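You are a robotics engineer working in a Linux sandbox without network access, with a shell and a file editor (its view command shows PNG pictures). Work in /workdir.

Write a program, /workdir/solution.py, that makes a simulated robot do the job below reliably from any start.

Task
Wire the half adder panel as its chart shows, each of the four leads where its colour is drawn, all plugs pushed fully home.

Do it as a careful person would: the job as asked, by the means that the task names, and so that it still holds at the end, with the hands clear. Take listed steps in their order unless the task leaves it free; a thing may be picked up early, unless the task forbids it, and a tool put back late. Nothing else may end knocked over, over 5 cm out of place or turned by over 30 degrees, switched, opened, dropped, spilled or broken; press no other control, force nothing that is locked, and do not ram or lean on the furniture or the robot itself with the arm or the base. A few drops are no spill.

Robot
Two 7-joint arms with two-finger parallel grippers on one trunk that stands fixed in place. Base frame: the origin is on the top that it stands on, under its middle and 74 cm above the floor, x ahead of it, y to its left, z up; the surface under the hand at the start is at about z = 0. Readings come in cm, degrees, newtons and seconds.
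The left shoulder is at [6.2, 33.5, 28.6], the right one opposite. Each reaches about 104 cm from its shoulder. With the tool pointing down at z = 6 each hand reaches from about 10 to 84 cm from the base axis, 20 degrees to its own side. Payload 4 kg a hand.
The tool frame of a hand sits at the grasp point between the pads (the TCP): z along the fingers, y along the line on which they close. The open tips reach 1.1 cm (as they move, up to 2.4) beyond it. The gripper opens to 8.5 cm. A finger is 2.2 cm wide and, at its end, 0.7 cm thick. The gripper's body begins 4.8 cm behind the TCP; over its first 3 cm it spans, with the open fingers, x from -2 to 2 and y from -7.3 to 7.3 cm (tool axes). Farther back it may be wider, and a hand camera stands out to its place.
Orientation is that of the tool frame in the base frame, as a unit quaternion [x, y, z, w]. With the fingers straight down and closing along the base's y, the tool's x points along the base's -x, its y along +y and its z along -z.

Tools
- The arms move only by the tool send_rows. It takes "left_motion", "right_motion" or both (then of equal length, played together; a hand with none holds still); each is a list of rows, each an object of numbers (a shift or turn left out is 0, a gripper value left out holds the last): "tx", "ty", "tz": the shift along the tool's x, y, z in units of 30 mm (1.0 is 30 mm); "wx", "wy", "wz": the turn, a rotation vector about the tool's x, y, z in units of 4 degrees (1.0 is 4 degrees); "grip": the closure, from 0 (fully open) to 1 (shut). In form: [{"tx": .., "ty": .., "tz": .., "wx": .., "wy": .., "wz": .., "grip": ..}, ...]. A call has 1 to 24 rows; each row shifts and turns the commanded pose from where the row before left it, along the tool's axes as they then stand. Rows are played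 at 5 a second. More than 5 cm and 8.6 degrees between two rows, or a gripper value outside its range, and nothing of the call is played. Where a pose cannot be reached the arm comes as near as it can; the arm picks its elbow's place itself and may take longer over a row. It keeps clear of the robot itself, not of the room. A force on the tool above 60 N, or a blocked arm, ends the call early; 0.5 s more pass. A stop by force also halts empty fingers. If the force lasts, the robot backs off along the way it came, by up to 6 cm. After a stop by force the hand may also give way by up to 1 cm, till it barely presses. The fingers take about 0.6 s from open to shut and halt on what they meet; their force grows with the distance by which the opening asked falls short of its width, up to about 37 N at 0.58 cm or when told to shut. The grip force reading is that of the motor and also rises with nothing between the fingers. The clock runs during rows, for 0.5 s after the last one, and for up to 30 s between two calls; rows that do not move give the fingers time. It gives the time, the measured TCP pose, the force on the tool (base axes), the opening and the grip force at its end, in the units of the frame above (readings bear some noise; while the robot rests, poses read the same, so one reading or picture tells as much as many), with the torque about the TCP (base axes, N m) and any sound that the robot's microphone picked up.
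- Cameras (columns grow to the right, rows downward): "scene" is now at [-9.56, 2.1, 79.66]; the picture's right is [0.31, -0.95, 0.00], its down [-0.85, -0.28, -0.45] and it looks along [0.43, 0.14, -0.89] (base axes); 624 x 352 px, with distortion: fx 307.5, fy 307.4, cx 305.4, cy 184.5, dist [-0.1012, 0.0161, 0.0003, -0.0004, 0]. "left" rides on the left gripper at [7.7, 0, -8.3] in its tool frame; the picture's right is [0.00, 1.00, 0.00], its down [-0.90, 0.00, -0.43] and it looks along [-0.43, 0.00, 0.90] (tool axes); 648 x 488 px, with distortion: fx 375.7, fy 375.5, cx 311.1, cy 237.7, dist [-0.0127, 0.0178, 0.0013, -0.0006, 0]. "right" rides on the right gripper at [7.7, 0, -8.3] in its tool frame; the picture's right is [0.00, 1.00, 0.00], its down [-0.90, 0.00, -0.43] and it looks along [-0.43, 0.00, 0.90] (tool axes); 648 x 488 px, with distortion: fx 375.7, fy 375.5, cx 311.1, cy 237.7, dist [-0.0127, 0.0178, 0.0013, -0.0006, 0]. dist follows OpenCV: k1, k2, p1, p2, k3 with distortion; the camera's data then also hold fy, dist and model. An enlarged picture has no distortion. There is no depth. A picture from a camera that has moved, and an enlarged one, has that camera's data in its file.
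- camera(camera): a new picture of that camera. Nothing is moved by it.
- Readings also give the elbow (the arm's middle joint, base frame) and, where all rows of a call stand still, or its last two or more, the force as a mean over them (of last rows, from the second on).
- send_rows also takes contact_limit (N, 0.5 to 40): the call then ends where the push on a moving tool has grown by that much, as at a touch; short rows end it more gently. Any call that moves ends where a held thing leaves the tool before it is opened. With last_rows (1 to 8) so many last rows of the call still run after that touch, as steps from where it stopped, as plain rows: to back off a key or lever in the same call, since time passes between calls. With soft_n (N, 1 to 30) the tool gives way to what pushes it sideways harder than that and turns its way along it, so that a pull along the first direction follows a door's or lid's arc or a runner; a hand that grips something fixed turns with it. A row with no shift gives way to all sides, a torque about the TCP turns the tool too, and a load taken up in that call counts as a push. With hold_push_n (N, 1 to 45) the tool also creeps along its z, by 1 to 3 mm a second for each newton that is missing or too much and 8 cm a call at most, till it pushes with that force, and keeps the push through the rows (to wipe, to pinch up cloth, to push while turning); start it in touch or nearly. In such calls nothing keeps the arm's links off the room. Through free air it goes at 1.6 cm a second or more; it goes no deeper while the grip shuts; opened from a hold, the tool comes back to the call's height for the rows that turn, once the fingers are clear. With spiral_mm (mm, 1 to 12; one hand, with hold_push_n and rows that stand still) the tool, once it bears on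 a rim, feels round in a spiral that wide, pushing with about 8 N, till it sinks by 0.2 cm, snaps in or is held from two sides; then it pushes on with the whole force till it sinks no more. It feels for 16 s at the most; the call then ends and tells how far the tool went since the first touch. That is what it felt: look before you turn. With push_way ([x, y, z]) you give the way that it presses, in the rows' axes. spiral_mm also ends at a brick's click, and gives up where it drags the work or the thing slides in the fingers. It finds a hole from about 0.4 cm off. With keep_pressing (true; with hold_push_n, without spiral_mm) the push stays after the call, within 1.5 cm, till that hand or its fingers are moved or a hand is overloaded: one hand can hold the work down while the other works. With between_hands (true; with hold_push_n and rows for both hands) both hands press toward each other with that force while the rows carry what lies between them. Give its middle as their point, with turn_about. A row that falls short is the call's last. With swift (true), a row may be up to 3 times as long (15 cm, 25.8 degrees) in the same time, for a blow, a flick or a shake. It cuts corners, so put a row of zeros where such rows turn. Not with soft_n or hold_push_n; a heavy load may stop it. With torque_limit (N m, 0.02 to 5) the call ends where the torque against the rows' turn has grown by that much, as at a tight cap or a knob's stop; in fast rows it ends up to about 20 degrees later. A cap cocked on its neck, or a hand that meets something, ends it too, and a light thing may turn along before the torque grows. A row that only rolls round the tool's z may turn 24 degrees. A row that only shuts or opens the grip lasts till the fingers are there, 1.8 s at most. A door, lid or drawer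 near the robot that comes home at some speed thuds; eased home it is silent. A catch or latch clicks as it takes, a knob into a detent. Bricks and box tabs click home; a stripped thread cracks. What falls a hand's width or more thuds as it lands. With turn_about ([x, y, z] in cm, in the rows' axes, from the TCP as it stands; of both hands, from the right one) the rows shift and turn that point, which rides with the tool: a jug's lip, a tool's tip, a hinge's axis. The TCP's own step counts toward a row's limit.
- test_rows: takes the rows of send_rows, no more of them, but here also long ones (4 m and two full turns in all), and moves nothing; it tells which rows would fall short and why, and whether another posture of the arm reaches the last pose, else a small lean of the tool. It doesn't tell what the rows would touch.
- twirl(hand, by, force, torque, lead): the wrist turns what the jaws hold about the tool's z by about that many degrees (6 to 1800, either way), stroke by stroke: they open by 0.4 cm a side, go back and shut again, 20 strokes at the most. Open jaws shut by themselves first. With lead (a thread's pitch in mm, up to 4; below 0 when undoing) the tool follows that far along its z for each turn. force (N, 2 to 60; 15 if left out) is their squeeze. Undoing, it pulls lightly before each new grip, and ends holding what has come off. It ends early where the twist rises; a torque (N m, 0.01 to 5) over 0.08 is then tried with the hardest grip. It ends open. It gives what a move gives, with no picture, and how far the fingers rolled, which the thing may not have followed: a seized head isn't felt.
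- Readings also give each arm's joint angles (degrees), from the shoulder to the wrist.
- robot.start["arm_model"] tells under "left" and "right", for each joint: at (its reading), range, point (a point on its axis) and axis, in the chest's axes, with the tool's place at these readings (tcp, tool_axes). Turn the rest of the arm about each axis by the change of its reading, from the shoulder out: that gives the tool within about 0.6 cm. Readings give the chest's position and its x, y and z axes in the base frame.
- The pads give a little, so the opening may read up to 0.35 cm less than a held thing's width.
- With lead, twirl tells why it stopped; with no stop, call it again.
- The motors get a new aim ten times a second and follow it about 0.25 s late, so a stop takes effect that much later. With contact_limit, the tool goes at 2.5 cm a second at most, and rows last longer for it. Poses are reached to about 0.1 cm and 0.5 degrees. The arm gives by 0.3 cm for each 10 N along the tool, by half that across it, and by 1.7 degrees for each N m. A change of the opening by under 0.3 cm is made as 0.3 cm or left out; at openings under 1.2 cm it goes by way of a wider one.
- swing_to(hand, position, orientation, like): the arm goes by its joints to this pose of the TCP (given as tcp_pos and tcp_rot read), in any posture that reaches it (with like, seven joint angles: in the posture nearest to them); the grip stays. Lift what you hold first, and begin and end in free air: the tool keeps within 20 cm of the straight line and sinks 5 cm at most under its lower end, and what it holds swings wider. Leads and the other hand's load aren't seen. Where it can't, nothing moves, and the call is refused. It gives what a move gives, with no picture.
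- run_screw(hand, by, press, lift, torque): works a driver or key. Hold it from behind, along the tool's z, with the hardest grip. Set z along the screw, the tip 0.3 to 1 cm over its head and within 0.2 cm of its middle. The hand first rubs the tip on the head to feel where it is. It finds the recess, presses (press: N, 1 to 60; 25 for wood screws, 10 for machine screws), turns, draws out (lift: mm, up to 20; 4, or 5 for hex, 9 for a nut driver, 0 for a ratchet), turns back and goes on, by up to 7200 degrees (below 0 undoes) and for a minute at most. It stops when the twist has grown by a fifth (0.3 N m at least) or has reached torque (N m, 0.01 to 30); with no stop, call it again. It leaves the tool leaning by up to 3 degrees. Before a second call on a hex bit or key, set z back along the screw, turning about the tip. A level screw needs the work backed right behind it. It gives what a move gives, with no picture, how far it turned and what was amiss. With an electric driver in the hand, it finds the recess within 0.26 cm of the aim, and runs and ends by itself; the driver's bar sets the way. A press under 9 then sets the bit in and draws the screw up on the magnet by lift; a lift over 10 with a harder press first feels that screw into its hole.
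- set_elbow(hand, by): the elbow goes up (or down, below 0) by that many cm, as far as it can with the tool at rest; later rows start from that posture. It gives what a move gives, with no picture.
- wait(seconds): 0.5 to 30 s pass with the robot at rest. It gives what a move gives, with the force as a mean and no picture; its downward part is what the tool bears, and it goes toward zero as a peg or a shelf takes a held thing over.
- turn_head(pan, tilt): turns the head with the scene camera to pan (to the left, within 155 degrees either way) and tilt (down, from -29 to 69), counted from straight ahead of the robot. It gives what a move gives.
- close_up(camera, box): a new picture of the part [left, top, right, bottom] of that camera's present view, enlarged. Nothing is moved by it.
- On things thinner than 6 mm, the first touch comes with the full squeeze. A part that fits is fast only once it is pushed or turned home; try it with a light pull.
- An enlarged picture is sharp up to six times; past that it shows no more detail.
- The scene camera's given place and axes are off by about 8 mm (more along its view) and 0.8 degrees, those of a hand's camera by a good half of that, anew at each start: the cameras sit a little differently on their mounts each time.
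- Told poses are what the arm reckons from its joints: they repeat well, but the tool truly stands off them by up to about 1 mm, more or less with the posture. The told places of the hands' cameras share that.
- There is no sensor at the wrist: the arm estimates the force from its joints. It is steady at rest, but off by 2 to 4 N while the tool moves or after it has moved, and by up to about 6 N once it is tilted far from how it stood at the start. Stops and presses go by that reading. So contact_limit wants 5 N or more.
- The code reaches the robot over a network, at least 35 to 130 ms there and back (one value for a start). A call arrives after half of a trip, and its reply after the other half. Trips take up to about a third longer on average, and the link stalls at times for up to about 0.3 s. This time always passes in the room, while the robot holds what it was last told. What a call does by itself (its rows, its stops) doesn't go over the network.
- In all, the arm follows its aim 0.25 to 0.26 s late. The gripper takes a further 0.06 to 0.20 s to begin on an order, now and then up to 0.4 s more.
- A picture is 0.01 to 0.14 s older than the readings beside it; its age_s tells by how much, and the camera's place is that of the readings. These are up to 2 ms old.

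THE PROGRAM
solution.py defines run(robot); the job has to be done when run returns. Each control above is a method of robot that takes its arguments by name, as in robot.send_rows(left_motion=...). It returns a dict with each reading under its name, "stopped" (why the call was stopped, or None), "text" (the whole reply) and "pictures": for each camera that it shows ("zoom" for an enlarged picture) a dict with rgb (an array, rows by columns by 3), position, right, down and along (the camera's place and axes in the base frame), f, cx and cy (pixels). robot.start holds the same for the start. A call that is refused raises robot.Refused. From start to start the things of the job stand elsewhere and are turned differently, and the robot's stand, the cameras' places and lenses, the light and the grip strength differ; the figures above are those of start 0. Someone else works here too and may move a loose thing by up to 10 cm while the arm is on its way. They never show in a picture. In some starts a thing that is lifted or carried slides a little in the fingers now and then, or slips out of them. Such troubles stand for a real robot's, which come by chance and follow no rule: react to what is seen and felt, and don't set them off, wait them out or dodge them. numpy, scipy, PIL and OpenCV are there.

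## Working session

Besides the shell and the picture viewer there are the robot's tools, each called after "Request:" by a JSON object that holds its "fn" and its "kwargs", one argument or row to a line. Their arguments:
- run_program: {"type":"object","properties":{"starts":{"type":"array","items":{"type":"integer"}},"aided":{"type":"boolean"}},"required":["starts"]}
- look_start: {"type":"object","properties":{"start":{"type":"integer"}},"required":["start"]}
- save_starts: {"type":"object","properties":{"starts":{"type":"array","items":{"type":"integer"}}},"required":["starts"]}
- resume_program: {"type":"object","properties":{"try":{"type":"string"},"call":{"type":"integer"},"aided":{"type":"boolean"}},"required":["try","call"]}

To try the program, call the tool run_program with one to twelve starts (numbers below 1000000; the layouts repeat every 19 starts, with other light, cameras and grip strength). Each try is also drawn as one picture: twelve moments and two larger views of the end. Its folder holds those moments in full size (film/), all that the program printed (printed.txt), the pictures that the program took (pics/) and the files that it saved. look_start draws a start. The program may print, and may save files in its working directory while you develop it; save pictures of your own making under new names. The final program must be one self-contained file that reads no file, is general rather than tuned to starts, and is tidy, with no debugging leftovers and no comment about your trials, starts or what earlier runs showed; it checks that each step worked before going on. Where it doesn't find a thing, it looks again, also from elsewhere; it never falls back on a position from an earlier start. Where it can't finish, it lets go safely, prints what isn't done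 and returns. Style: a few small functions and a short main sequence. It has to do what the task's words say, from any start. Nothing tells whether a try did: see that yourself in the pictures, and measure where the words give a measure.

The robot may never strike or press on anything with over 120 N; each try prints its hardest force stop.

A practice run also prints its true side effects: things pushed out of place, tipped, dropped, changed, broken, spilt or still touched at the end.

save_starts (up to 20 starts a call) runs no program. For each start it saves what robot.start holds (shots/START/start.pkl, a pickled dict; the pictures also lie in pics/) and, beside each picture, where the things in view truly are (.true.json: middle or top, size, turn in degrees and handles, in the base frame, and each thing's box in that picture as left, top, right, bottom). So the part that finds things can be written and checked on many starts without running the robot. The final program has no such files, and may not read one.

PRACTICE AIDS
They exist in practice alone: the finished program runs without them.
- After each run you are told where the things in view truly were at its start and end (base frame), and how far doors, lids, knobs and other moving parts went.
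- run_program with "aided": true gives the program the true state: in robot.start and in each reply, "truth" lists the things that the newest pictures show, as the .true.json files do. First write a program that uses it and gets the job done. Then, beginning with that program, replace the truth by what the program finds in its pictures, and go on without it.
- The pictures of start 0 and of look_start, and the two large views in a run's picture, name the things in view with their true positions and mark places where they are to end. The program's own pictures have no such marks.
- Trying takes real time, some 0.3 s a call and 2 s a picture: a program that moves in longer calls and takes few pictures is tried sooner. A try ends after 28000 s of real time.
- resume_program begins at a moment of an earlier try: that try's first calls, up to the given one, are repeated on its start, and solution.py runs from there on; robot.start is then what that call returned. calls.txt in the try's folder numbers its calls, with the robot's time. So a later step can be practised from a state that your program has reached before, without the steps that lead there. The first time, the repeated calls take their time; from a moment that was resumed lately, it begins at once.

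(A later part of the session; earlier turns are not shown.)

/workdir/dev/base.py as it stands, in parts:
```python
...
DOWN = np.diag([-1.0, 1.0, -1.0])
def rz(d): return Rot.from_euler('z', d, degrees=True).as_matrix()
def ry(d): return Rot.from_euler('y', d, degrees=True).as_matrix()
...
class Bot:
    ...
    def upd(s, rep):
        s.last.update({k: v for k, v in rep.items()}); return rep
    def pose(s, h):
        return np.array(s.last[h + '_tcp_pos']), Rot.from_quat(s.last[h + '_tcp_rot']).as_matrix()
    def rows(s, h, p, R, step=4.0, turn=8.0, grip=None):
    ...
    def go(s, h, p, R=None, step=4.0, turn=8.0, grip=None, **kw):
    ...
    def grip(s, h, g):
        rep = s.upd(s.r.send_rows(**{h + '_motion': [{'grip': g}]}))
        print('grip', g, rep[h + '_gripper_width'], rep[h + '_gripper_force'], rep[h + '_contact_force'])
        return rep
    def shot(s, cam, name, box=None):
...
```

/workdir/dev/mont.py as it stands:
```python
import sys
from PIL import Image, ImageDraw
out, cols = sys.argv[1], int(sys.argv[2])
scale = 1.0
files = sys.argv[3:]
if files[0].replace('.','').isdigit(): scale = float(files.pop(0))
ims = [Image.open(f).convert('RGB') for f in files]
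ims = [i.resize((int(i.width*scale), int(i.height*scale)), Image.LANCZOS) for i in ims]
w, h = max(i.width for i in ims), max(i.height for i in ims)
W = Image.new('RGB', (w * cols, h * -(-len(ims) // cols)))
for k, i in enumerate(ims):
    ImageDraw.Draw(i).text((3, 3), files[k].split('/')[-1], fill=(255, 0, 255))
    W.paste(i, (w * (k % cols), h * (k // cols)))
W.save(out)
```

View /workdir/pics/m.png

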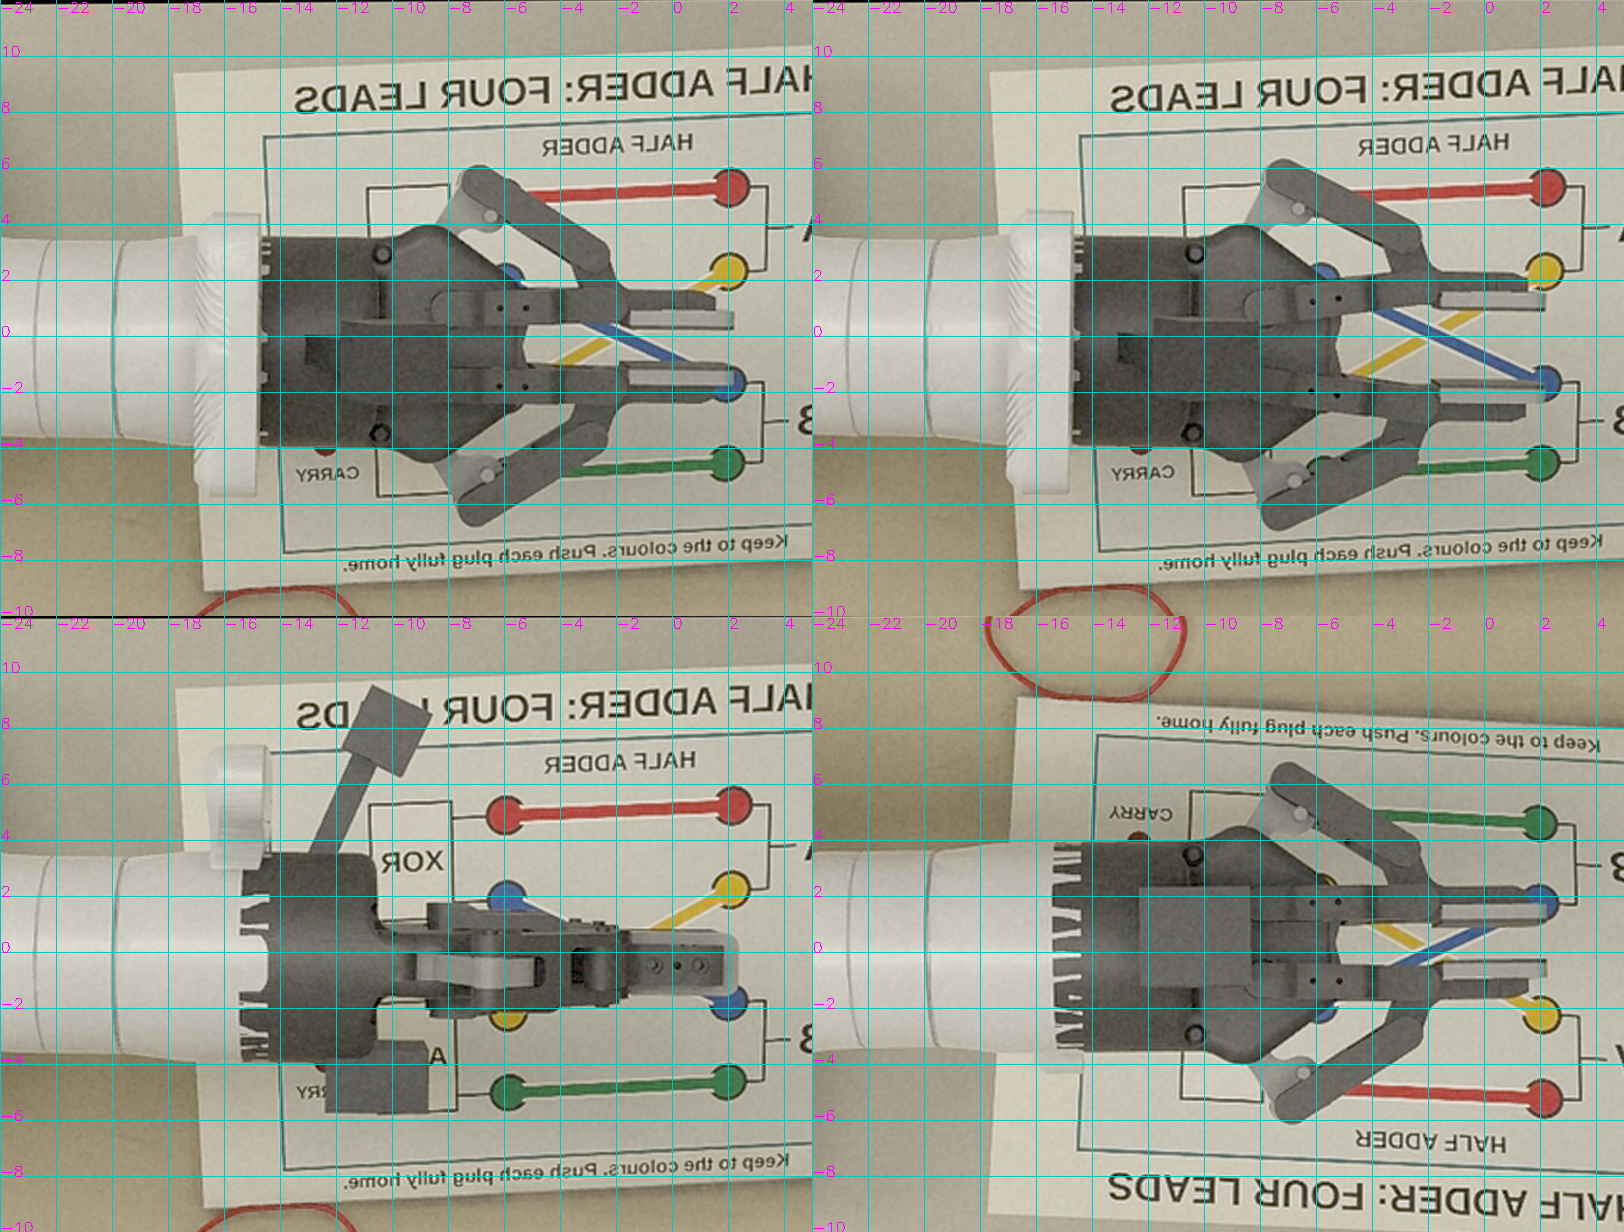

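```bash
cd /workdir; python3 - <<'EOF'
import pickle
p=pickle.load(open('runs/003_start0/a6.pkl','rb'));print({k:v for k,v in p.items() if k not in('rgb','state','truth')})
p=pickle.load(open('runs/003_start0/a5.pkl','rb'));print({k:v for k,v in p.items() if k not in('rgb','state','truth')})
EOF
cat >> dev/base.py <<'EOF'
def unit(v): v = np.asarray(v, float); return v / np.linalg.norm(v)
def proj(p, P):
    d = np.asarray(P, float) - p['position']; z = d @ p['along']
    x, y = d @ p['right'] / z, d @ p['down'] / z
    k = p.get('dist', np.zeros(5)); r = x * x + y * y; s = 1 + k[0] * r + k[1] * r * r
    return np.stack([p['cx'] + p['f'] * (x * s + 2 * k[2] * x * y + k[3] * (r + 2 * x * x)), p['cy'] + p.get('fy', p['f']) * (y * s + k[2] * (r + 2 * y * y) + 2 * k[3] * x * y)], -1)
SOCK = np.array([[x, y, 0] for y in (4.2, -4.2) for x in (5.4, 2.2, -2.2, -5.4)])
def quick_panel(p, S=10):
    X, Y = np.meshgrid(np.arange(15, 50, 1 / S), np.arange(-5, 50, 1 / S), indexing='ij')
    uv = proj(p, np.stack([X, Y, 0 * X + 3.2], -1)).astype(np.float32)
    g = cv2.remap(p['rgb'].max(2), uv[..., 0], uv[..., 1], cv2.INTER_LINEAR).astype(np.float32)
    A, B = np.meshgrid(np.arange(-7, 7.01, 1 / S), np.arange(-5.5, 5.51, 1 / S), indexing='ij')
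    T = (np.min([np.hypot(A - s[0], B - s[1]) for s in SOCK], 0) > 0.7).astype(np.float32)
    _, v, _, (j, i) = cv2.minMaxLoc(cv2.matchTemplate(g, T, cv2.TM_CCOEFF_NORMED))
    return np.array([X[i, j] + 7, Y[i, j] + 5.5, 3.2]), v
def pick_pose(c, pin, th):
    t = np.radians(th); up = np.array([0, 0, 1.])
    z = pin * np.sin(t) - up * np.cos(t); x = pin * np.cos(t) + up * np.sin(t)
    R = np.stack([x, np.cross(z, x), z], 1)
    corner = c - 0.5 * up
    return corner - R @ [-1.1, 0, 2.35], R
EOF
cat dev/base.py > solution.py; cat >> solution.py <<'EOF'
def plugs(b, col):
    T = b.r.camera(camera='scene')['truth']
    T = [t for t in T if t['name'] == col + ' banana plug']
    print(T)
    return T
def do(b, h, t, sock, az, name, th=45):
    a = np.radians(t['yaw'] - 90); pin = np.array([np.cos(a), np.sin(a), 0])
    c = np.array(t['centre']) - 0.9 * pin
    p, R = pick_pose(c, pin, th)
    b.go(h, b.pose(h)[0] * [1, 1, 0] + [0, 0, 16])
    rep = b.go(h, p + [0, 0, 12], R, grip=0.68); print(rep[h + '_joint angles'])
    b.go(h, p + [0, 0, 3], R)
    b.shot(h, name + 'a')
    b.go(h, p - [0, 0, 0.5], R, step=0.5, contact_limit=6)
    print('target', p)
    b.go(h, p, R)
    b.grip(h, 1.0)
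    q, Q = b.pose(h)
    face = Q.T @ (c + 2.0 * pin - q); ax = Q.T @ pin
    b.shot(h, name + 'b')
    b.go(h, p + [0, 0, 9], R)
    pic = b.shot(h, name + 'c')
    q, Q = b.pose(h)
    u = proj(pic, q + Q @ face)
    b.shot(h, name + 'd', [u[0] - 130, u[1] - 80, u[0] + 130, u[1] + 115])
    lean = np.array([np.cos(np.radians(az)), np.sin(np.radians(az)), 0]); up = np.array([0, 0, 1.]); tt = np.radians(th)
    z = -up * np.sin(tt) - lean * np.cos(tt); x = -up * np.cos(tt) + lean * np.sin(tt)
    R2 = np.stack([x, np.cross(z, x), z], 1)
    p2 = sock - R2 @ face
    print(b.r.test_rows(**{h + '_motion': b.rows(h, p2 + [0, 0, 7], R2, 100, 400)})['text'])
    rep = b.go(h, p2 + [0, 0, 7], R2); print(rep[h + '_joint angles'])
    b.go(h, p2 + [0, 0, 1.8], R2)
    b.shot(h, name + 'e')
    b.shot(h, name + 'f', [u[0] - 130, u[1] - 100, u[0] + 130, u[1] + 95])
    rep = b.upd(b.r.send_rows(**{h + '_motion': [{}] * 3}, hold_push_n=25, spiral_mm=4, push_way=[float(v) for v in -R2[2]]))
    print(rep['text'], 'home', p2)
    b.shot(h, name + 'g', [u[0] - 130, u[1] - 100, u[0] + 130, u[1] + 95])
    b.grip(h, 0.72)
    q, Q = b.pose(h)
    b.go(h, q + 3 * lean + 1.5 * up, R2)
    b.shot(h, name + 'h')
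    b.go(h, q + 8 * lean + 14 * up, R2)
    b.go(h, [30, -25, 25], DOWN)
    b.shot('scene', name + 'i', [200, 100, 440, 280])
def run(robot):
    b = Bot(robot)
    T = plugs(b, 'red')
    b.go('right', [34, 12, 18], ry(25) @ DOWN)
    c, v = quick_panel(b.shot('right', 'p0')); print(c, v)
    do(b, 'right', T[0], c + SOCK[0], -140, 'r1')
    do(b, 'right', plugs(b, 'red')[1], c + SOCK[4], -140, 'r2')
EOF
```

```text
{'position': array([11.48, -3.08, 16.29]), 'right': array([-5.8e-03,  1.0e+00,  3.0e-04]), 'down': array([0.901 , 0.0051, 0.4338]), 'along': array([ 0.4338,  0.0028, -0.901 ]), 'f': 1123.7, 'cx': 341.9, 'cy': 429.2, 'age_s': 0.103}
{'position': array([11.47, -3.09, 16.29]), 'right': array([-5.9e-03,  1.0e+00,  8.0e-04]), 'down': array([0.9009, 0.0049, 0.434 ]), 'along': array([ 0.434 ,  0.0032, -0.9009]), 'f': 375.7, 'cx': 311.1, 'cy': 237.7, 'fy': 375.5, 'dist': array([-0.0127,  0.0178,  0.0013, -0.0006,  0.    ]), 'model': 'radial', 'age_s': 0.096}
```

Request:
{"fn": "run_program", "kwargs": {
  "starts": [1],
  "aided": true
}}

```text
start 1: the program ran to its end; ended at 73 s after 53 calls; force stops 0; side effects: none; picture: runs/005_start1/film.png
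truly, at the start (base frame, cm): red patch lead middle [28.5, -3.7, 0.3]; red banana plug middle [17.6, -3.6, 0.6], turned -80.0 degrees; red banana plug middle [18.3, -7.5, 0.6], turned -80.0 degrees; yellow patch lead middle [27.1, 22.8, 0.3]; yellow banana plug middle [17.1, 21.9, 0.6], turned -84.0 degrees; yellow banana plug middle [17.5, 18.0, 0.6], turned -84.0 degrees; blue patch lead middle [24.7, 27.3, 0.3]; blue banana plug middle [15.7, 30.2, 0.6], turned -120.0 degrees; blue banana plug middle [13.7, 26.8, 0.6], turned -120.0 degrees; green patch lead middle [40.6, -18.8, 0.3]; green banana plug middle [29.9, -16.7, 0.6], turned -90.0 degrees; green banana plug middle [29.8, -20.7, 0.6], turned -90.0 degrees; half adder chart middle [56.5, 15.4, 13.3], turned -95.0 degrees; iron core middle [43.5, -29.0, 3.5], turned -85.0 degrees; blue coil middle [27.0, -30.4, 2.3], turned -95.0 degrees; thumb nut middle [35.5, -33.0, 0.8], turned 90.0 degrees
truly, at the end (base frame, cm): red patch lead middle [37.9, 5.4, 3.3]; red banana plug middle [37.5, 18.5, 4.0], turned -117.0 degrees; red banana plug middle [24.6, -3.1, 1.1], turned -62.0 degrees; yellow patch lead middle [27.1, 22.8, 0.3]; yellow banana plug middle [17.1, 21.9, 0.6], turned -84.0 degrees; yellow banana plug middle [17.5, 18.0, 0.6], turned -84.0 degrees; blue patch lead middle [24.7, 27.3, 0.3]; blue banana plug middle [15.7, 30.2, 0.6], turned -120.0 degrees; blue banana plug middle [13.7, 26.8, 0.6], turned -120.0 degrees; green patch lead middle [40.6, -18.8, 0.3]; green banana plug middle [29.9, -16.7, 0.6], turned -90.0 degrees; green banana plug middle [29.8, -20.7, 0.6], turned -90.0 degrees; blue coil middle [27.0, -30.4, 2.3], turned -95.0 degrees; thumb nut middle [35.5, -33.0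, 0.8], turned 90.0 degrees; iron core middle [43.5, -29.0, 3.5], turned -85.0 degrees; half adder chart middle [56.5, 15.4, 13.3], turned -95.0 degrees
.26  3.04]
go right [27.83 -9.52 14.49] err [ 1.65 -7.26 11.45] 17.45 deg F [-0.5, 1.0, 1.7] w 2.71 None clock 48.7 0.8s []
grip 1.0 0.0 20.8 [-0.6, 0.9, 1.6]
shot r2b (488, 648, 3) f 375.7 0.7s
go right [27.92 -9.42 14.5 ] err [ 1.74 -7.16  2.46] 17.79 deg F [-0.8, 1.0, 1.2] w 0.0 None clock 50.7 0.7s []
shot r2c (488, 648, 3) f 375.7 0.7s
shot r2d (488, 648, 3) f 932.9 0.6s
right hand would fall short: row 1 (row 1: joint 1, 4 at its end (1 is at the shoulder); short by 0.9 cm and 12.0 degrees; no clear posture reaches the last pose from here; it does with the tool turned by [-8.0, -7.0, -11.0] degrees about the base axes)
go right [32.42 -4.98 15.54] err [-0.6  -0.6  -0.07] 12.23 deg F [1.3, 1.5, 0.9] w 0.0 None clock 53.8 1.9s []
[175.4, -63.4, 74.2, 144.9, 94.8, 85.1, 70.1]
go right [32.51 -4.95 15.52] err [-0.51 -0.57  5.11] 12.26 deg F [1.4, 1.7, 0.7] w 0.0 None clock 54.6 0.7s []
shot r2e (488, 648, 3) f 375.7 0.7s
shot r2f (488, 648, 3) f 932.9 0.6s
clock: 67.4
left_tcp_pos: [26.38, 26.83, 26.63]
left_tcp_rot: [0.0, 1.0, 0.001, 0.0]
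left_contact_force: [0.3, 0.0, 0.0]
left_mean force: [0.23, -0.07, -0.07]
left_moment: [0.06, 0.04, -0.01]
left_gripper_width: 8.52
left_gripper_force: 0.0
left_joint angles: [22.8, -10.6, 5.1, 123.7, 1.1, 66.8, 161.8]
left_elbow: [-0.79, 36.49, 70.0]
right_tcp_pos: [32.5, -4.92, 15.13]
right_tcp_rot: [-0.297, 0.911, 0.105, 0.267]
right_contact_force: [1.3, 1.7, 1.8]
right_mean force: [1.32, 1.71, 1.76]
right_moment: [-0.39, 0.37, -0.07]
right_gripper_width: 0.0
right_gripper_force: 20.7
right_joint angles: [175.7, -63.8, 75.1, 145.0, 95.7, 85.1, 69.8]
right_elbow: [43.49, -34.8, 47.7]
right hand out of reach, approached as far as the arm can: row 2, 3 (row 2: joint 1, 4 at its end (1 is at the shoulder); short by 0.0 cm and 0.0 degrees)
right joints allow a turn about the tool's z of: [240.0, -100.0]
chest position: [0.0, 0.01, 28.58]
chest axes: [[1.0, 0.0, 0.0], [0.0, 1.0, 0.0], [0.0, 0.0, 1.0]]
head pan, tilt: [7.9, 61.6] home [33.02 -4.38  8.61]
shot r2g (488, 648, 3) f 932.9 0.8s
grip 0.72 2.4 0.0 [2.2, 1.7, 0.9]
go right [32.48 -4.87 15.12] err [ 2.3   1.93 -1.5 ] 12.26 deg F [2.1, 1.5, 0.8] w 2.4 None clock 69.6 0.5s []
shot r2h (488, 648, 3) f 375.7 0.7s
go right [32.11 -5.1  16.15] err [  5.76   4.91 -12.97] 11.55 deg F [1.3, 2.0, 0.2] w 2.4 None clock 70.5 0.5s []
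go right [ 30.07 -24.96  25.09] err [0.07 0.04 0.09] 0.43 deg F [1.0, 2.2, 0.2] w 2.4 None clock 72.5 1.2s []
shot r2i (350, 624, 3) f 638.7 0.7s
```

```bash
cd /workdir/runs/005_start1; grep -v -e ^left_ -e ^shot -e ^chest printed.txt | head -52 | cut -c1-420; python3 /workdir/dev/mont.py /workdir/pics/m.png 3 0.85 r1{a,b,c,d,e,f,g,h,i}.png
```

```text
[{'name': 'red banana plug', 'centre': [17.6, -3.6, 0.6], 'size': [1.2, 1.2, 5.0], 'yaw': -80.0, 'tilt': 90, 'foot_top_z': [0.0, 1.2]}, {'name': 'red banana plug', 'centre': [18.3, -7.5, 0.6], 'size': [1.2, 1.2, 5.0], 'yaw': -80.0, 'tilt': 90, 'foot_top_z': [0.0, 1.2]}]
go right [34.03 12.03 18.05] err [0.03 0.03 0.05] 0.29 deg F [-0.3, -0.1, -0.3] w 8.52 None clock 1.9 1.4s []
[32.2 13.3  3.2] 0.8626816272735596
go right [33.99 11.99 15.95] err [-0.04 -0.04 -0.05] 0.11 deg F [0.9, 1.6, -0.4] w 8.52 None clock 2.8 0.7s []
go right [19.37 -3.25 14.51] err [ 0.01  0.04 -0.03] 0.42 deg F [-1.3, 1.8, -0.8] w 2.76 None clock 4.8 1.4s []
[29.5, 43.7, -22.6, 97.3, -12.5, 76.9, 145.5]
go right [19.32 -3.28  5.45] err [-0.04  0.01 -0.09] 0.37 deg F [-0.1, 0.0, -0.4] w 2.76 None clock 5.9 1.0s []
go right [19.3  -3.35  2.43] err [-0.06 -0.06  0.39] 0.12 deg F [-0.7, 0.4, 0.7] w 2.76 stopped in row 7 (right hand): the force on the tool changed by as much as was asked; the commanded pose now lies on the row's line, as far along as the tool got clock 8.3 1.5s []
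target [19.36 -3.29  2.54]
go right [19.39 -3.22  2.53] err [ 0.03  0.07 -0.01] 0.12 deg F [-1.4, -0.2, -1.3] w 2.76 None clock 9.1 0.6s []
grip 1.0 1.25 28.1 [-1.5, -0.1, -1.1]
go right [19.29 -3.33 11.58] err [-0.07 -0.04  0.04] 0.12 deg F [0.3, -0.6, -1.4] w 1.25 None clock 11.6 2.4s []
every row is in reach
go right [36.09 16.29 13.24] err [ 0.02 -0.02  0.11] 0.56 deg F [0.9, 1.0, 0.6] w 1.25 None clock 15.8 6.2s []
[102.7, 42.6, 49.1, 120.6, 30.2, -15.0, 114.4]
go right [36.   16.47  7.96] err [-0.07  0.16  0.03] 0.38 deg F [1.6, 1.3, 1.6] w 1.25 None clock 17.6 2.8s []
clock: 34.9
right_tcp_pos: [35.88, 16.71, 7.47]
right_tcp_rot: [-0.327, 0.863, 0.14, 0.358]
right_contact_force: [1.7, 0.2, 8.5]
right_mean force: [1.52, 2.54, 8.62]
right_moment: [-0.34, 0.37, 0.09]
right_gripper_width: 1.25
right_gripper_force: 28.5
right_joint angles: [102.1, 53.0, 49.5, 121.9, 25.7, -25.9, 113.3]
right_elbow: [-0.4, 0.27, 53.5]
right joints allow a turn about the tool's z of: [360.0, -10.0]
the right tool went since the first touch: [-0.14, 0.21, -0.2]
head pan, tilt: [7.9, 61.6] home [36.07 16.31  6.13]
grip 0.72 2.33 0.2 [2.8, 2.3, 1.4]
go right [33.57 14.88  8.61] err [-0.    0.11 -0.36] 0.67 deg F [0.5, 1.9, 0.9] w 2.33 None clock 37.8 0.8s []
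go right [29.68 11.49 21.47] err [-0.06 -0.07  0.  ] 0.23 deg F [1.8, 2.9, 1.0] w 2.33 None clock 39.3 1.1s []
go right [ 29.97 -24.98  24.86] err [-0.03  0.02 -0.14] 0.49 deg F [1.2, 2.8, 0.6] w 2.33 None clock 41.9 1.6s []
[{'name': 'red banana plug', 'centre': [37.5, 18.5, 4.0], 'size': [1.2, 1.2, 5.0], 'yaw': -117.0, 'tilt': 90, 'foot_top_z': [3.4, 4.6]}, {'name': 'red banana plug', 'centre': [24.6, -3.1, 1.1], 'size': [1.2, 1.2, 5.0], 'yaw': -62.0, 'tilt': 67, 'foot_top_z': [-0.6, 2.8]}]
go right [ 30.05 -24.99  16.09] err [ 0.08 -0.01  0.09] 0.34 deg F [0.4, 0.3, 1.5] w 2.33 None clock 43.2 0.9s []
go right [27.46 -9.85 15.34] err [ 1.28 -7.59  0.3 ] 17.78 deg F [0.1, 0.0, -0.3] w 2.71 None clock 45.2 1.4s []
[175.4, -64.7, 95.9, 101.4, 38.1, 90.7, 107.1]
go right [27.58 -9.78 15.21] err [ 1.4  -7.52  9.17] 17.86 deg F [-0.6, 0.3, 0.3] w 2.71 None clock 46.0 0.6s []
go right [27.83 -9.6  14.72] err [ 1.65 -7.34 12.18] 17.47 deg F [-0.8, 1.4, 0.8] w 2.71 None clock 47.9 1.3s []
target [26.18 -2.26  3.04]
go right [27.83 -9.52 14.49] err [ 1.65 -7.26 11.45] 17.45 deg F [-0.5, 1.0, 1.7] w 2.71 None clock 48.7 0.8s []
grip 1.0 0.0 20.8 [-0.6, 0.9, 1.6]
go right [27.92 -9.42 14.5 ] err [ 1.74 -7.16  2.46] 17.79 deg F [-0.8, 1.0, 1.2] w 0.0 None clock 50.7 0.7s []
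right hand would fall short: row 1 (row 1: joint 1, 4 at its end (1 is at the shoulder); short by 0.9 cm and 12.0 degrees; no clear posture reaches the last pose from here; it does with the tool turned by [-8.0, -7.0, -11.0] degrees about the base axes)
go right [32.42 -4.98 15.54] err [-0.6  -0.6  -0.07] 12.23 deg F [1.3, 1.5, 0.9] w 0.0 None clock 53.8 1.9s []
[175.4, -63.4, 74.2, 144.9, 94.8, 85.1, 70.1]
go right [32.51 -4.95 15.52] err [-0.51 -0.57  5.11] 12.26 deg F [1.4, 1.7, 0.7] w 0.0 None clock 54.6 0.7s []
clock: 67.4
right_tcp_pos: [32.5, -4.92, 15.13]
right_tcp_rot: [-0.297, 0.911, 0.105, 0.267]
right_contact_force: [1.3, 1.7, 1.8]
right_mean force: [1.32, 1.71, 1.76]
```

View /workdir/pics/m.png

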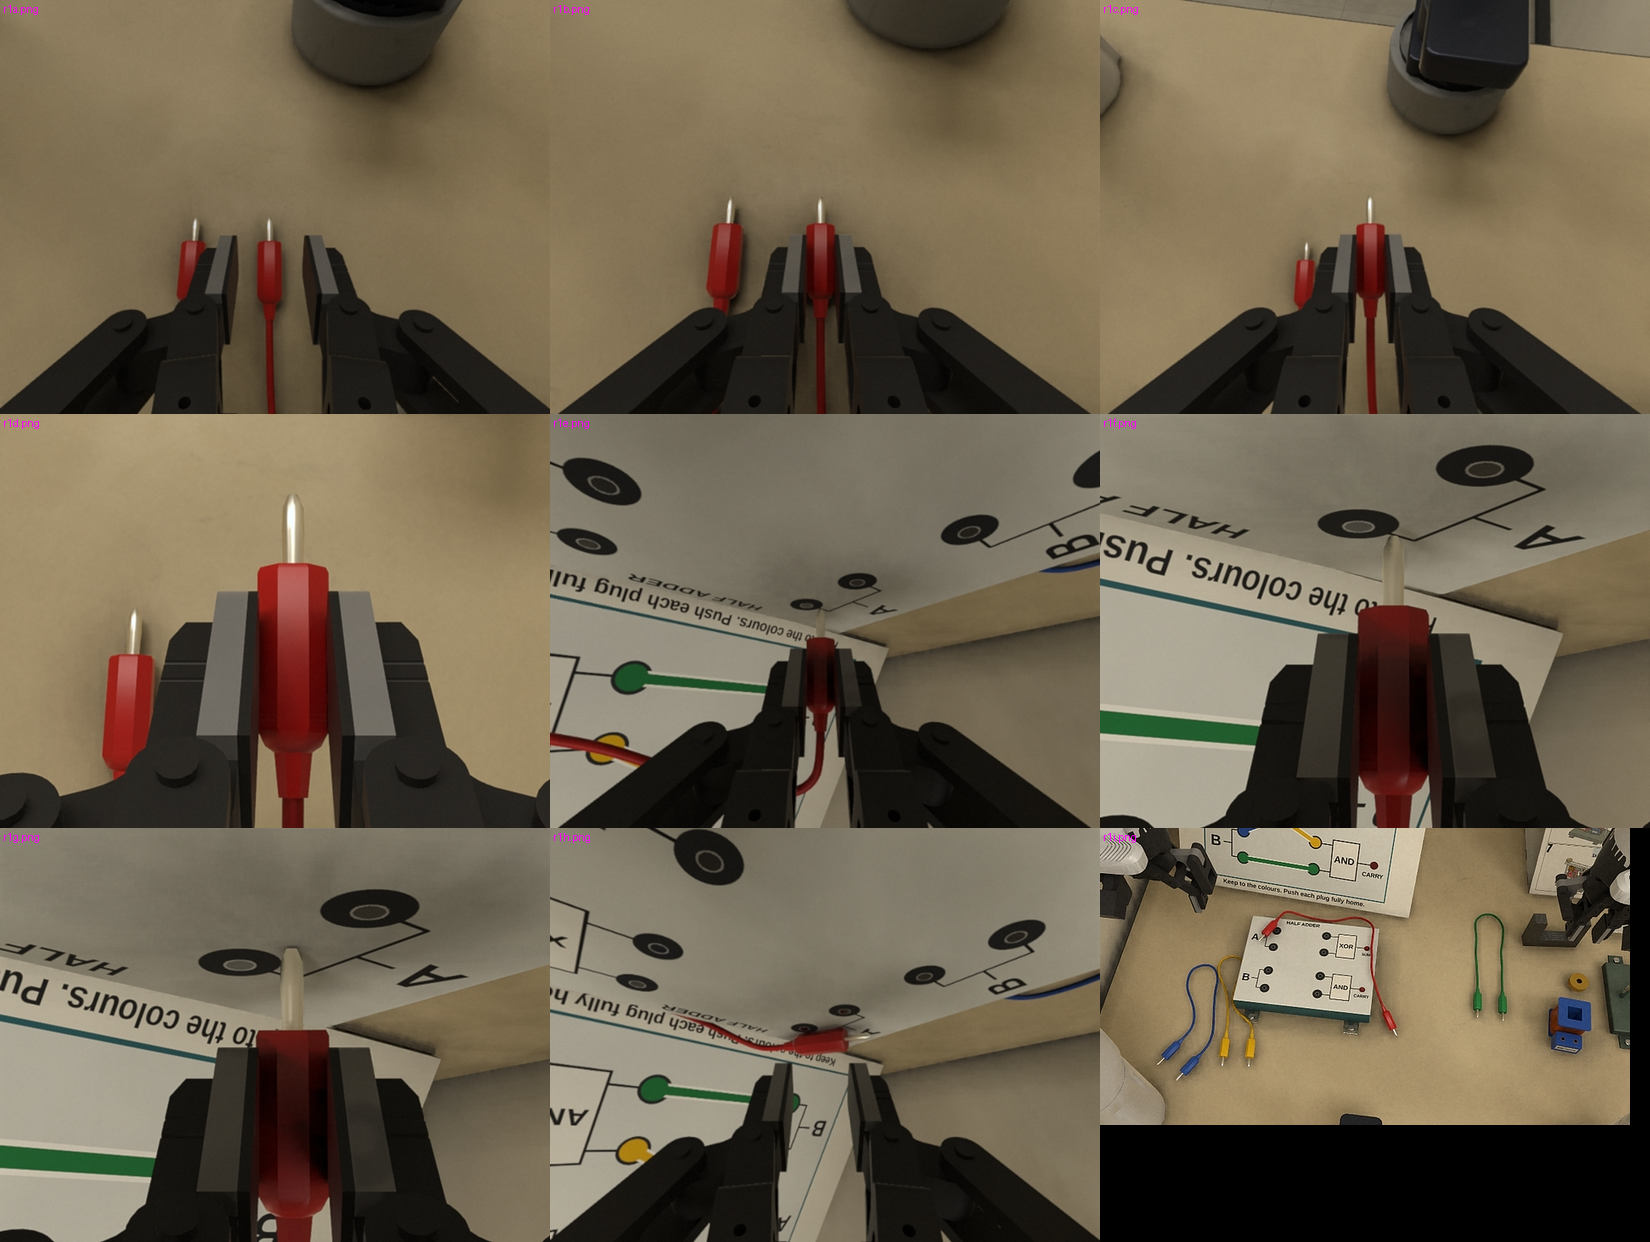

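```bash
cd /workdir; cat > dev/kin.py <<'EOF'
def turn(axis, deg):
    """Rotation matrices about one axis, for any array of angles."""
    deg = np.asarray(deg, float)
    K = np.cross(np.eye(3), axis)
    s, c = np.sin(np.radians(deg))[..., None, None], np.cos(np.radians(deg))[..., None, None]
    return np.eye(3) + s * K + (1 - c) * (K @ K)
EX, EY, UP = np.eye(3)
def U(v): return v / np.linalg.norm(v, axis=-1, keepdims=True)
class Kin:
    def __init__(self, start, hand):
        m = start['arm_model'][hand]
        self.at, self.axes = np.array(m['at']), U(np.array(m['axis']))
        self.low, self.high = np.array(m['range']).T
        self.points = np.array(m['point'] + [m['tcp']]) + start['chest position']
        self.tool = Rot.from_quat(start[hand + '_tcp_rot']).as_matrix()
        self.signs = np.array([-1, 1, 1, 1, 1, 1, 1] if hand == 'left' else [1, 1, -1, 1, -1, 1, -1])
        P = self.points
        self.shoulder = np.array([*P[0, :2], P[1, 2]])
        self.upper, self.fore, self.reach = (np.linalg.norm(P[a] - P[b]) for a, b in ((3, 1), (5, 3), (7, 5)))
    def forward(self, q):
        R = np.broadcast_to(np.eye(3), q.shape[:-1] + (3, 3))
        points, axes = [np.broadcast_to(self.points[0], q.shape[:-1] + (3,))], []
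        for j in range(7):
            axes.append(R @ self.axes[j])
            R = R @ turn(self.axes[j], q[..., j] - self.at[j])
            points.append(points[-1] + R @ (self.points[j + 1] - self.points[j]))
        return np.stack(points, -2), R @ self.tool, np.stack(axes, -2)
    def postures(self, p, R, swivels=np.arange(-90, 91, 7.5)):
        to = p - self.reach * R[:, 2] - self.shoulder
        d = np.linalg.norm(to); n = to / d
        a = (self.upper ** 2 - self.fore ** 2 + d * d) / (2 * d)
        if abs(a) >= self.upper: return np.zeros((0, 7))
        elbow = a * n + np.sqrt(self.upper ** 2 - a * a) * (turn(n, swivels) @ U(UP - n * n[2]))
        u, f = U(elbow), U(to - elbow)
        y = U(np.cross(u, f))
        first = Rot.from_matrix(np.stack([np.cross(y, u), y, u], -1)).as_euler('ZYZ', degrees=True)
        last = Rot.from_matrix(np.stack([np.cross(y, f), y, f], -2) @ R).as_euler('ZYZ', degrees=True) + [0, 0, 180]
        bend = np.degrees(np.arccos((u * f).sum(-1)))[:, None]
        flip = lambda e: (e, e * [1, -1, 1] + [180, 0, 180])
        q = np.vstack([np.hstack([s, bend, w]) for s in flip(first) for w in flip(last)]) * self.signs
        return (q + 180) % 360 - 180
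EOF
cat > dev/t4.py <<'EOF'
import sys; sys.path.insert(0,'/workdir/dev')
from base import *
exec(open('/workdir/dev/kin.py').read())
for s in (0,3,13):
  st=pickle.load(open(f'/workdir/shots/{s}/start.pkl','rb'))
  for h in ('left','right'):
    k=Kin(st,h); print(k.shoulder,k.upper,k.fore,k.reach, k.points[7]-st[h+'_tcp_pos'])
    p=np.array([30,10,10.]);R=rz(30)@ry(30)@DOWN
    q=k.postures(p,R); P,RR,_=k.forward(q)
    print(np.abs(P[:,7]-p).max(0), np.degrees(Rot.from_matrix(RR@R.T).magnitude()).max(), q[12])
st=pickle.load(open(f'/workdir/shots/1/start.pkl','rb'));k=Kin(st,'right')
print(k.forward(np.array([[102.1, 53.0, 49.5, 121.9, 25.7, -25.9, 113.3],[175.7, -63.8, 75.1, 145.0, 95.7, 85.1, 69.8]]))[0][:,[3,7]],'35.88 16.71 7.47 / 32.5 -4.92 15.13')
EOF
python3 dev/t4.py
```

```text
[ 6.   32.98 28.58] 42.083104685847495 31.438912194921755 30.95001453957655 [ 0.03 -0.06 -0.01]
[1.34 2.34 1.27] 0.07501307058489726 [ 22.17  34.16   0.   113.63 -28.71  55.3  149.19]
[  6.   -33.02  28.58] 42.08350864649953 31.440819009688667 30.950027463638865 [ 0.01 -0.02 -0.02]
[2.03 1.53 1.29] 0.08231868640316992 [ 53.61  56.95   0.    60.99 -11.55  89.94 159.27]
[ 6.   33.01 28.58] 42.08324607251678 31.444198192989433 30.950032310160836 [-0.01  0.02  0.  ]
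[1.34 2.35 1.27] 0.04307922165288375 [ 22.21  34.16   0.   113.61 -28.72  55.31 149.16]
[  6.   -32.99  28.58] 42.08033269830456 31.44025922284993 30.95000807754337 [0.   0.01 0.01]
[2.01 1.53 1.28] 0.02656885431819112 [ 53.6   56.92   0.    61.06 -11.55  89.91 159.3 ]
[ 5.98 33.01 28.58] 42.08400765136324 31.44391356049688 30.95008077533886 [-0.02  0.02 -0.  ]
[1.33 2.33 1.27] 0.07029114936614606 [ 22.2   34.18   0.   113.58 -28.71  55.33 149.16]
[  5.98 -32.99  28.58] 42.08447457198439 31.439801208022924 30.950008077543373 [-0.01  0.03  0.01]
[2.02 1.54 1.29] 0.02519551593206538 [ 53.58  56.93   0.    61.03 -11.54  89.93 159.31]
[[[ -0.36   0.31  53.53]
  [ 35.92  16.68   7.48]]

 [[ 43.46 -34.79  47.7 ]
  [ 32.49  -4.88  15.16]]] 35.88 16.71 7.47 / 32.5 -4.92 15.13
```

```bash
cd /workdir; cat >> dev/kin.py <<'EOF'
    def refine(self, q, p, R):
        for _ in range(3):
            P, Q, axes = self.forward(q)
            J = np.concatenate([np.cross(axes, P[:, 7:] - P[:, :7]), 20 * axes], -1)
            e = np.hstack([p - P[:, 7], 20 * Rot.from_matrix(R @ Q.swapaxes(1, 2)).as_rotvec()])
            q = q + np.degrees(J @ np.linalg.solve(J.swapaxes(1, 2) @ J + np.eye(6), e[..., None]))[..., 0]
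        return q
def swing(b, k, h, q):
    P, R, _ = k.forward(np.array(q, float)); t = time.time(); c = b.last['clock']
    try:
        rep = b.upd(b.r.swing_to(hand=h, position=P[7].tolist(), orientation=Rot.from_matrix(R).as_quat().tolist(), like=list(map(float, q))))
    except b.r.Refused as e:
        print('REFUSED', e, np.array(q)); return
    print('swing', np.array(q), 'dq', np.array(rep[h + '_joint angles']) - q, 'dp', rep[h + '_tcp_pos'] - P[7], rep['stopped'], '%.1f sim %.1f real' % (rep['clock'] - c, time.time() - t))
    return rep
def nearest(b, k, h, p, R, sw=np.arange(-45, 46, 7.5)):
    q = k.refine(k.postures(np.array(p, float), R, sw), np.array(p, float), R)
    q = q[((q > k.low + 8) & (q < k.high - 8)).all(1)]
    return q[np.argmin(np.linalg.norm(q - b.last[h + '_joint angles'], axis=1))]
EOF
cat dev/base.py dev/kin.py > solution.py; cat >> solution.py <<'EOF'
def run(robot):
    b = Bot(robot); K = {h: Kin(robot.start, h) for h in ('left', 'right')}
    q0 = np.array(b.last['left_joint angles'])
    rep = swing(b, K['left'], 'left', [22, -5, 5, 75, 1, 66, 160]); print(rep['text'])
    k = K['right']; C = np.array([32.2, 13.3, 3.3])
    for i, (yaw, tilt) in enumerate([(0, 25), (50, 10), (100, 25), (150, 0), (90, -15), (30, 0)]):
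        R = rz(yaw) @ ry(tilt) @ DOWN
        look = R @ unit([-0.43 + 0.15, 0, 0.9])
        p = C - 24 * look - R @ [7.7, 0, -8.3]
        swing(b, k, 'right', nearest(b, k, 'right', p, R))
        b.shot('right', f'c{i}')
    for i in range(2):
        rep = b.upd(robot.send_rows(right_motion=[{}] * 10)); print('still', rep['right_joint angles'], rep['right_elbow'])
    for i in range(2):
        rep = b.upd(robot.send_rows(right_motion=[{'tz': 0.1}] * 5 + [{'tz': -0.1}] * 5)); print('loop', rep['right_joint angles'], rep['right_elbow'])
    R = rz(40) @ ry(-45) @ DOWN
    for sw in (0, -30, 30):
        swing(b, k, 'right', nearest(b, k, 'right', [34, 14, 14], R, [sw]))
        print(b.last['right_elbow'])
        for i in range(3):
            rep = b.go('right', [34, 14, 8 + 6 * (i % 2)], R, step=2); print(rep['right_joint angles'], rep['right_elbow'])
    swing(b, k, 'right', nearest(b, k, 'right', [30, -5, 22], rz(20) @ ry(45) @ DOWN))
    swing(b, k, 'right', nearest(b, k, 'right', [26, -15, 36], rz(-25) @ ry(80) @ DOWN, np.arange(-80, 81, 10)))
    b.shot('right', 'm0')
    swing(b, k, 'right', nearest(b, k, 'right', [12, -24, 42], rz(-50) @ ry(90) @ DOWN, np.arange(-80, 81, 10)))
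    b.shot('right', 'm1')
EOF
```

```text
(no output)
```

Request:
{"fn": "run_program", "kwargs": {
  "starts": [1],
  "aided": true
}}

```text
start 1: the program ran to its end; ended at 83 s after 34 calls; force stops 0; side effects: none; picture: runs/006_start1/film.png
truly, at the start (base frame, cm): red patch lead middle [28.5, -3.7, 0.3]; red banana plug middle [17.6, -3.6, 0.6], turned -80.0 degrees; red banana plug middle [18.3, -7.5, 0.6], turned -80.0 degrees; yellow patch lead middle [27.1, 22.8, 0.3]; yellow banana plug middle [17.1, 21.9, 0.6], turned -84.0 degrees; yellow banana plug middle [17.5, 18.0, 0.6], turned -84.0 degrees; blue patch lead middle [24.7, 27.3, 0.3]; blue banana plug middle [15.7, 30.2, 0.6], turned -120.0 degrees; blue banana plug middle [13.7, 26.8, 0.6], turned -120.0 degrees; green patch lead middle [40.6, -18.8, 0.3]; green banana plug middle [29.9, -16.7, 0.6], turned -90.0 degrees; green banana plug middle [29.8, -20.7, 0.6], turned -90.0 degrees; half adder chart middle [56.5, 15.4, 13.3], turned -95.0 degrees; iron core middle [43.5, -29.0, 3.5], turned -85.0 degrees; blue coil middle [27.0, -30.4, 2.3], turned -95.0 degrees; thumb nut middle [35.5, -33.0, 0.8], turned 90.0 degrees
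truly, at the end (base frame, cm): red patch lead middle [28.5, -3.7, 0.3]; red banana plug middle [17.6, -3.6, 0.6], turned -80.0 degrees; red banana plug middle [18.3, -7.5, 0.6], turned -80.0 degrees; yellow patch lead middle [27.1, 22.8, 0.3]; yellow banana plug middle [17.1, 21.9, 0.6], turned -84.0 degrees; yellow banana plug middle [17.5, 18.0, 0.6], turned -84.0 degrees; blue patch lead middle [24.7, 27.3, 0.3]; blue banana plug middle [15.7, 30.2, 0.6], turned -120.0 degrees; blue banana plug middle [13.7, 26.8, 0.6], turned -120.0 degrees; green patch lead middle [40.6, -18.8, 0.3]; green banana plug middle [29.9, -16.7, 0.6], turned -90.0 degrees; green banana plug middle [29.8, -20.7, 0.6], turned -90.0 degrees; blue coil middle [27.0, -30.4, 2.3], turned -95.0 degrees
 None 5.8 sim 5.5 real
[13.39, -12.49, 64.6]
go right [34.03 13.99  7.97] err [ 0.03 -0.01 -0.03] 0.26 deg F [1.4, 3.1, 2.2] w 8.52 None clock 48.4 1.7s []
[67.1, 41.2, -5.5, 125.6, 136.3, 36.6, 17.1] [17.31, -7.7, 60.3]
go right [33.94 13.97 14.07] err [-0.06 -0.03  0.07] 0.36 deg F [2.9, 2.9, -0.7] w 8.52 None clock 49.7 1.4s []
[70.8, 31.1, -0.4, 124.2, 124.4, 26.5, 29.2] [13.71, -12.61, 64.6]
go right [34.02 13.99  7.91] err [ 0.02 -0.01 -0.09] 0.32 deg F [1.1, 2.2, 2.1] w 8.52 None clock 51.1 1.4s []
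[67.0, 41.3, -5.7, 125.6, 136.2, 36.8, 17.2] [17.3, -7.68, 60.2]
swing [105.79  39.2   49.53 125.58  20.83 -15.   123.61] dq [ 0.31  0.3   0.67  0.02  2.37 -0.3  -2.41] dp [-0.    0.01 -0.04] None 6.5 sim 5.7 real
[-0.8, -6.7, 60.8]
go right [33.98 13.96  7.99] err [-0.02 -0.04 -0.01] 0.10 deg F [2.1, 2.7, 2.1] w 8.52 None clock 58.8 1.3s []
[104.7, 50.4, 49.0, 127.0, 18.7, -25.5, 119.1] [-1.6, -1.19, 55.01]
go right [34.01 14.08 14.07] err [0.01 0.08 0.07] 0.35 deg F [1.8, 3.1, -0.3] w 8.52 None clock 60.2 1.2s []
[106.9, 39.9, 51.2, 125.7, 23.5, -15.8, 120.6] [-1.2, -6.59, 60.49]
go right [33.98 13.9   8.03] err [-0.02 -0.1   0.03] 0.19 deg F [1.3, 1.8, 2.4] w 8.52 None clock 61.5 1.1s []
[104.6, 50.2, 48.7, 127.0, 18.0, -25.2, 120.0] [-1.49, -1.3, 55.22]
swing [ 37.61  42.07 -48.09 123.14 114.69  52.81  51.17] dq [ 0.99 -0.77  1.39 -0.24 -0.79 -1.11  0.13] dp [-0.05  0.01  0.05] None 5.8 sim 3.9 real
[27.89, -16.5, 60.5]
go right [34.07 13.99  7.92] err [ 0.07 -0.01 -0.08] 0.45 deg F [1.8, 1.9, 1.7] w 8.52 None clock 68.7 1.0s []
[40.8, 51.3, -43.4, 125.0, 126.4, 58.6, 41.2] [31.08, -12.2, 55.19]
go right [34.07 14.03 13.98] err [ 0.07  0.03 -0.02] 0.43 deg F [1.8, 2.9, -0.6] w 8.52 None clock 70.0 0.8s []
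[38.7, 41.1, -46.0, 123.3, 115.2, 51.2, 49.8] [27.79, -16.52, 60.59]
go right [33.93 13.98  8.01] err [-0.07 -0.02  0.01] 0.31 deg F [1.1, 2.0, 1.4] w 8.52 None clock 71.2 0.7s []
[40.8, 50.9, -43.7, 124.6, 125.2, 57.9, 42.2] [31.01, -12.41, 55.49]
swing [ 13.14  56.38 -55.88  72.88  12.7  104.34 131.9 ] dq [-0.04  0.32 -0.52 -0.28  0.4   0.36 -0.4 ] dp [0.03 0.01 0.01] None 6.4 sim 3.8 real
swing [-25.92  49.66 -55.73  95.25 -24.74 102.6  123.01] dq [-0.18  0.14 -0.37 -0.05  0.24 -0.2  -0.41] dp [ 0.03 -0.02 -0.05] None 2.7 sim 1.8 real
shot m0 (488, 648, 3) f 375.7 1.0s
swing [-75.06  32.72 -62.24 128.4  -29.66 105.58 138.31] dq [ 0.26 -0.22  0.04 -0.2  -0.04  0.12  0.19] dp [0.04 0.02 0.  ] None 3.0 sim 1.8 real
shot m1 (488, 648, 3) f 375.7 0.9s
```

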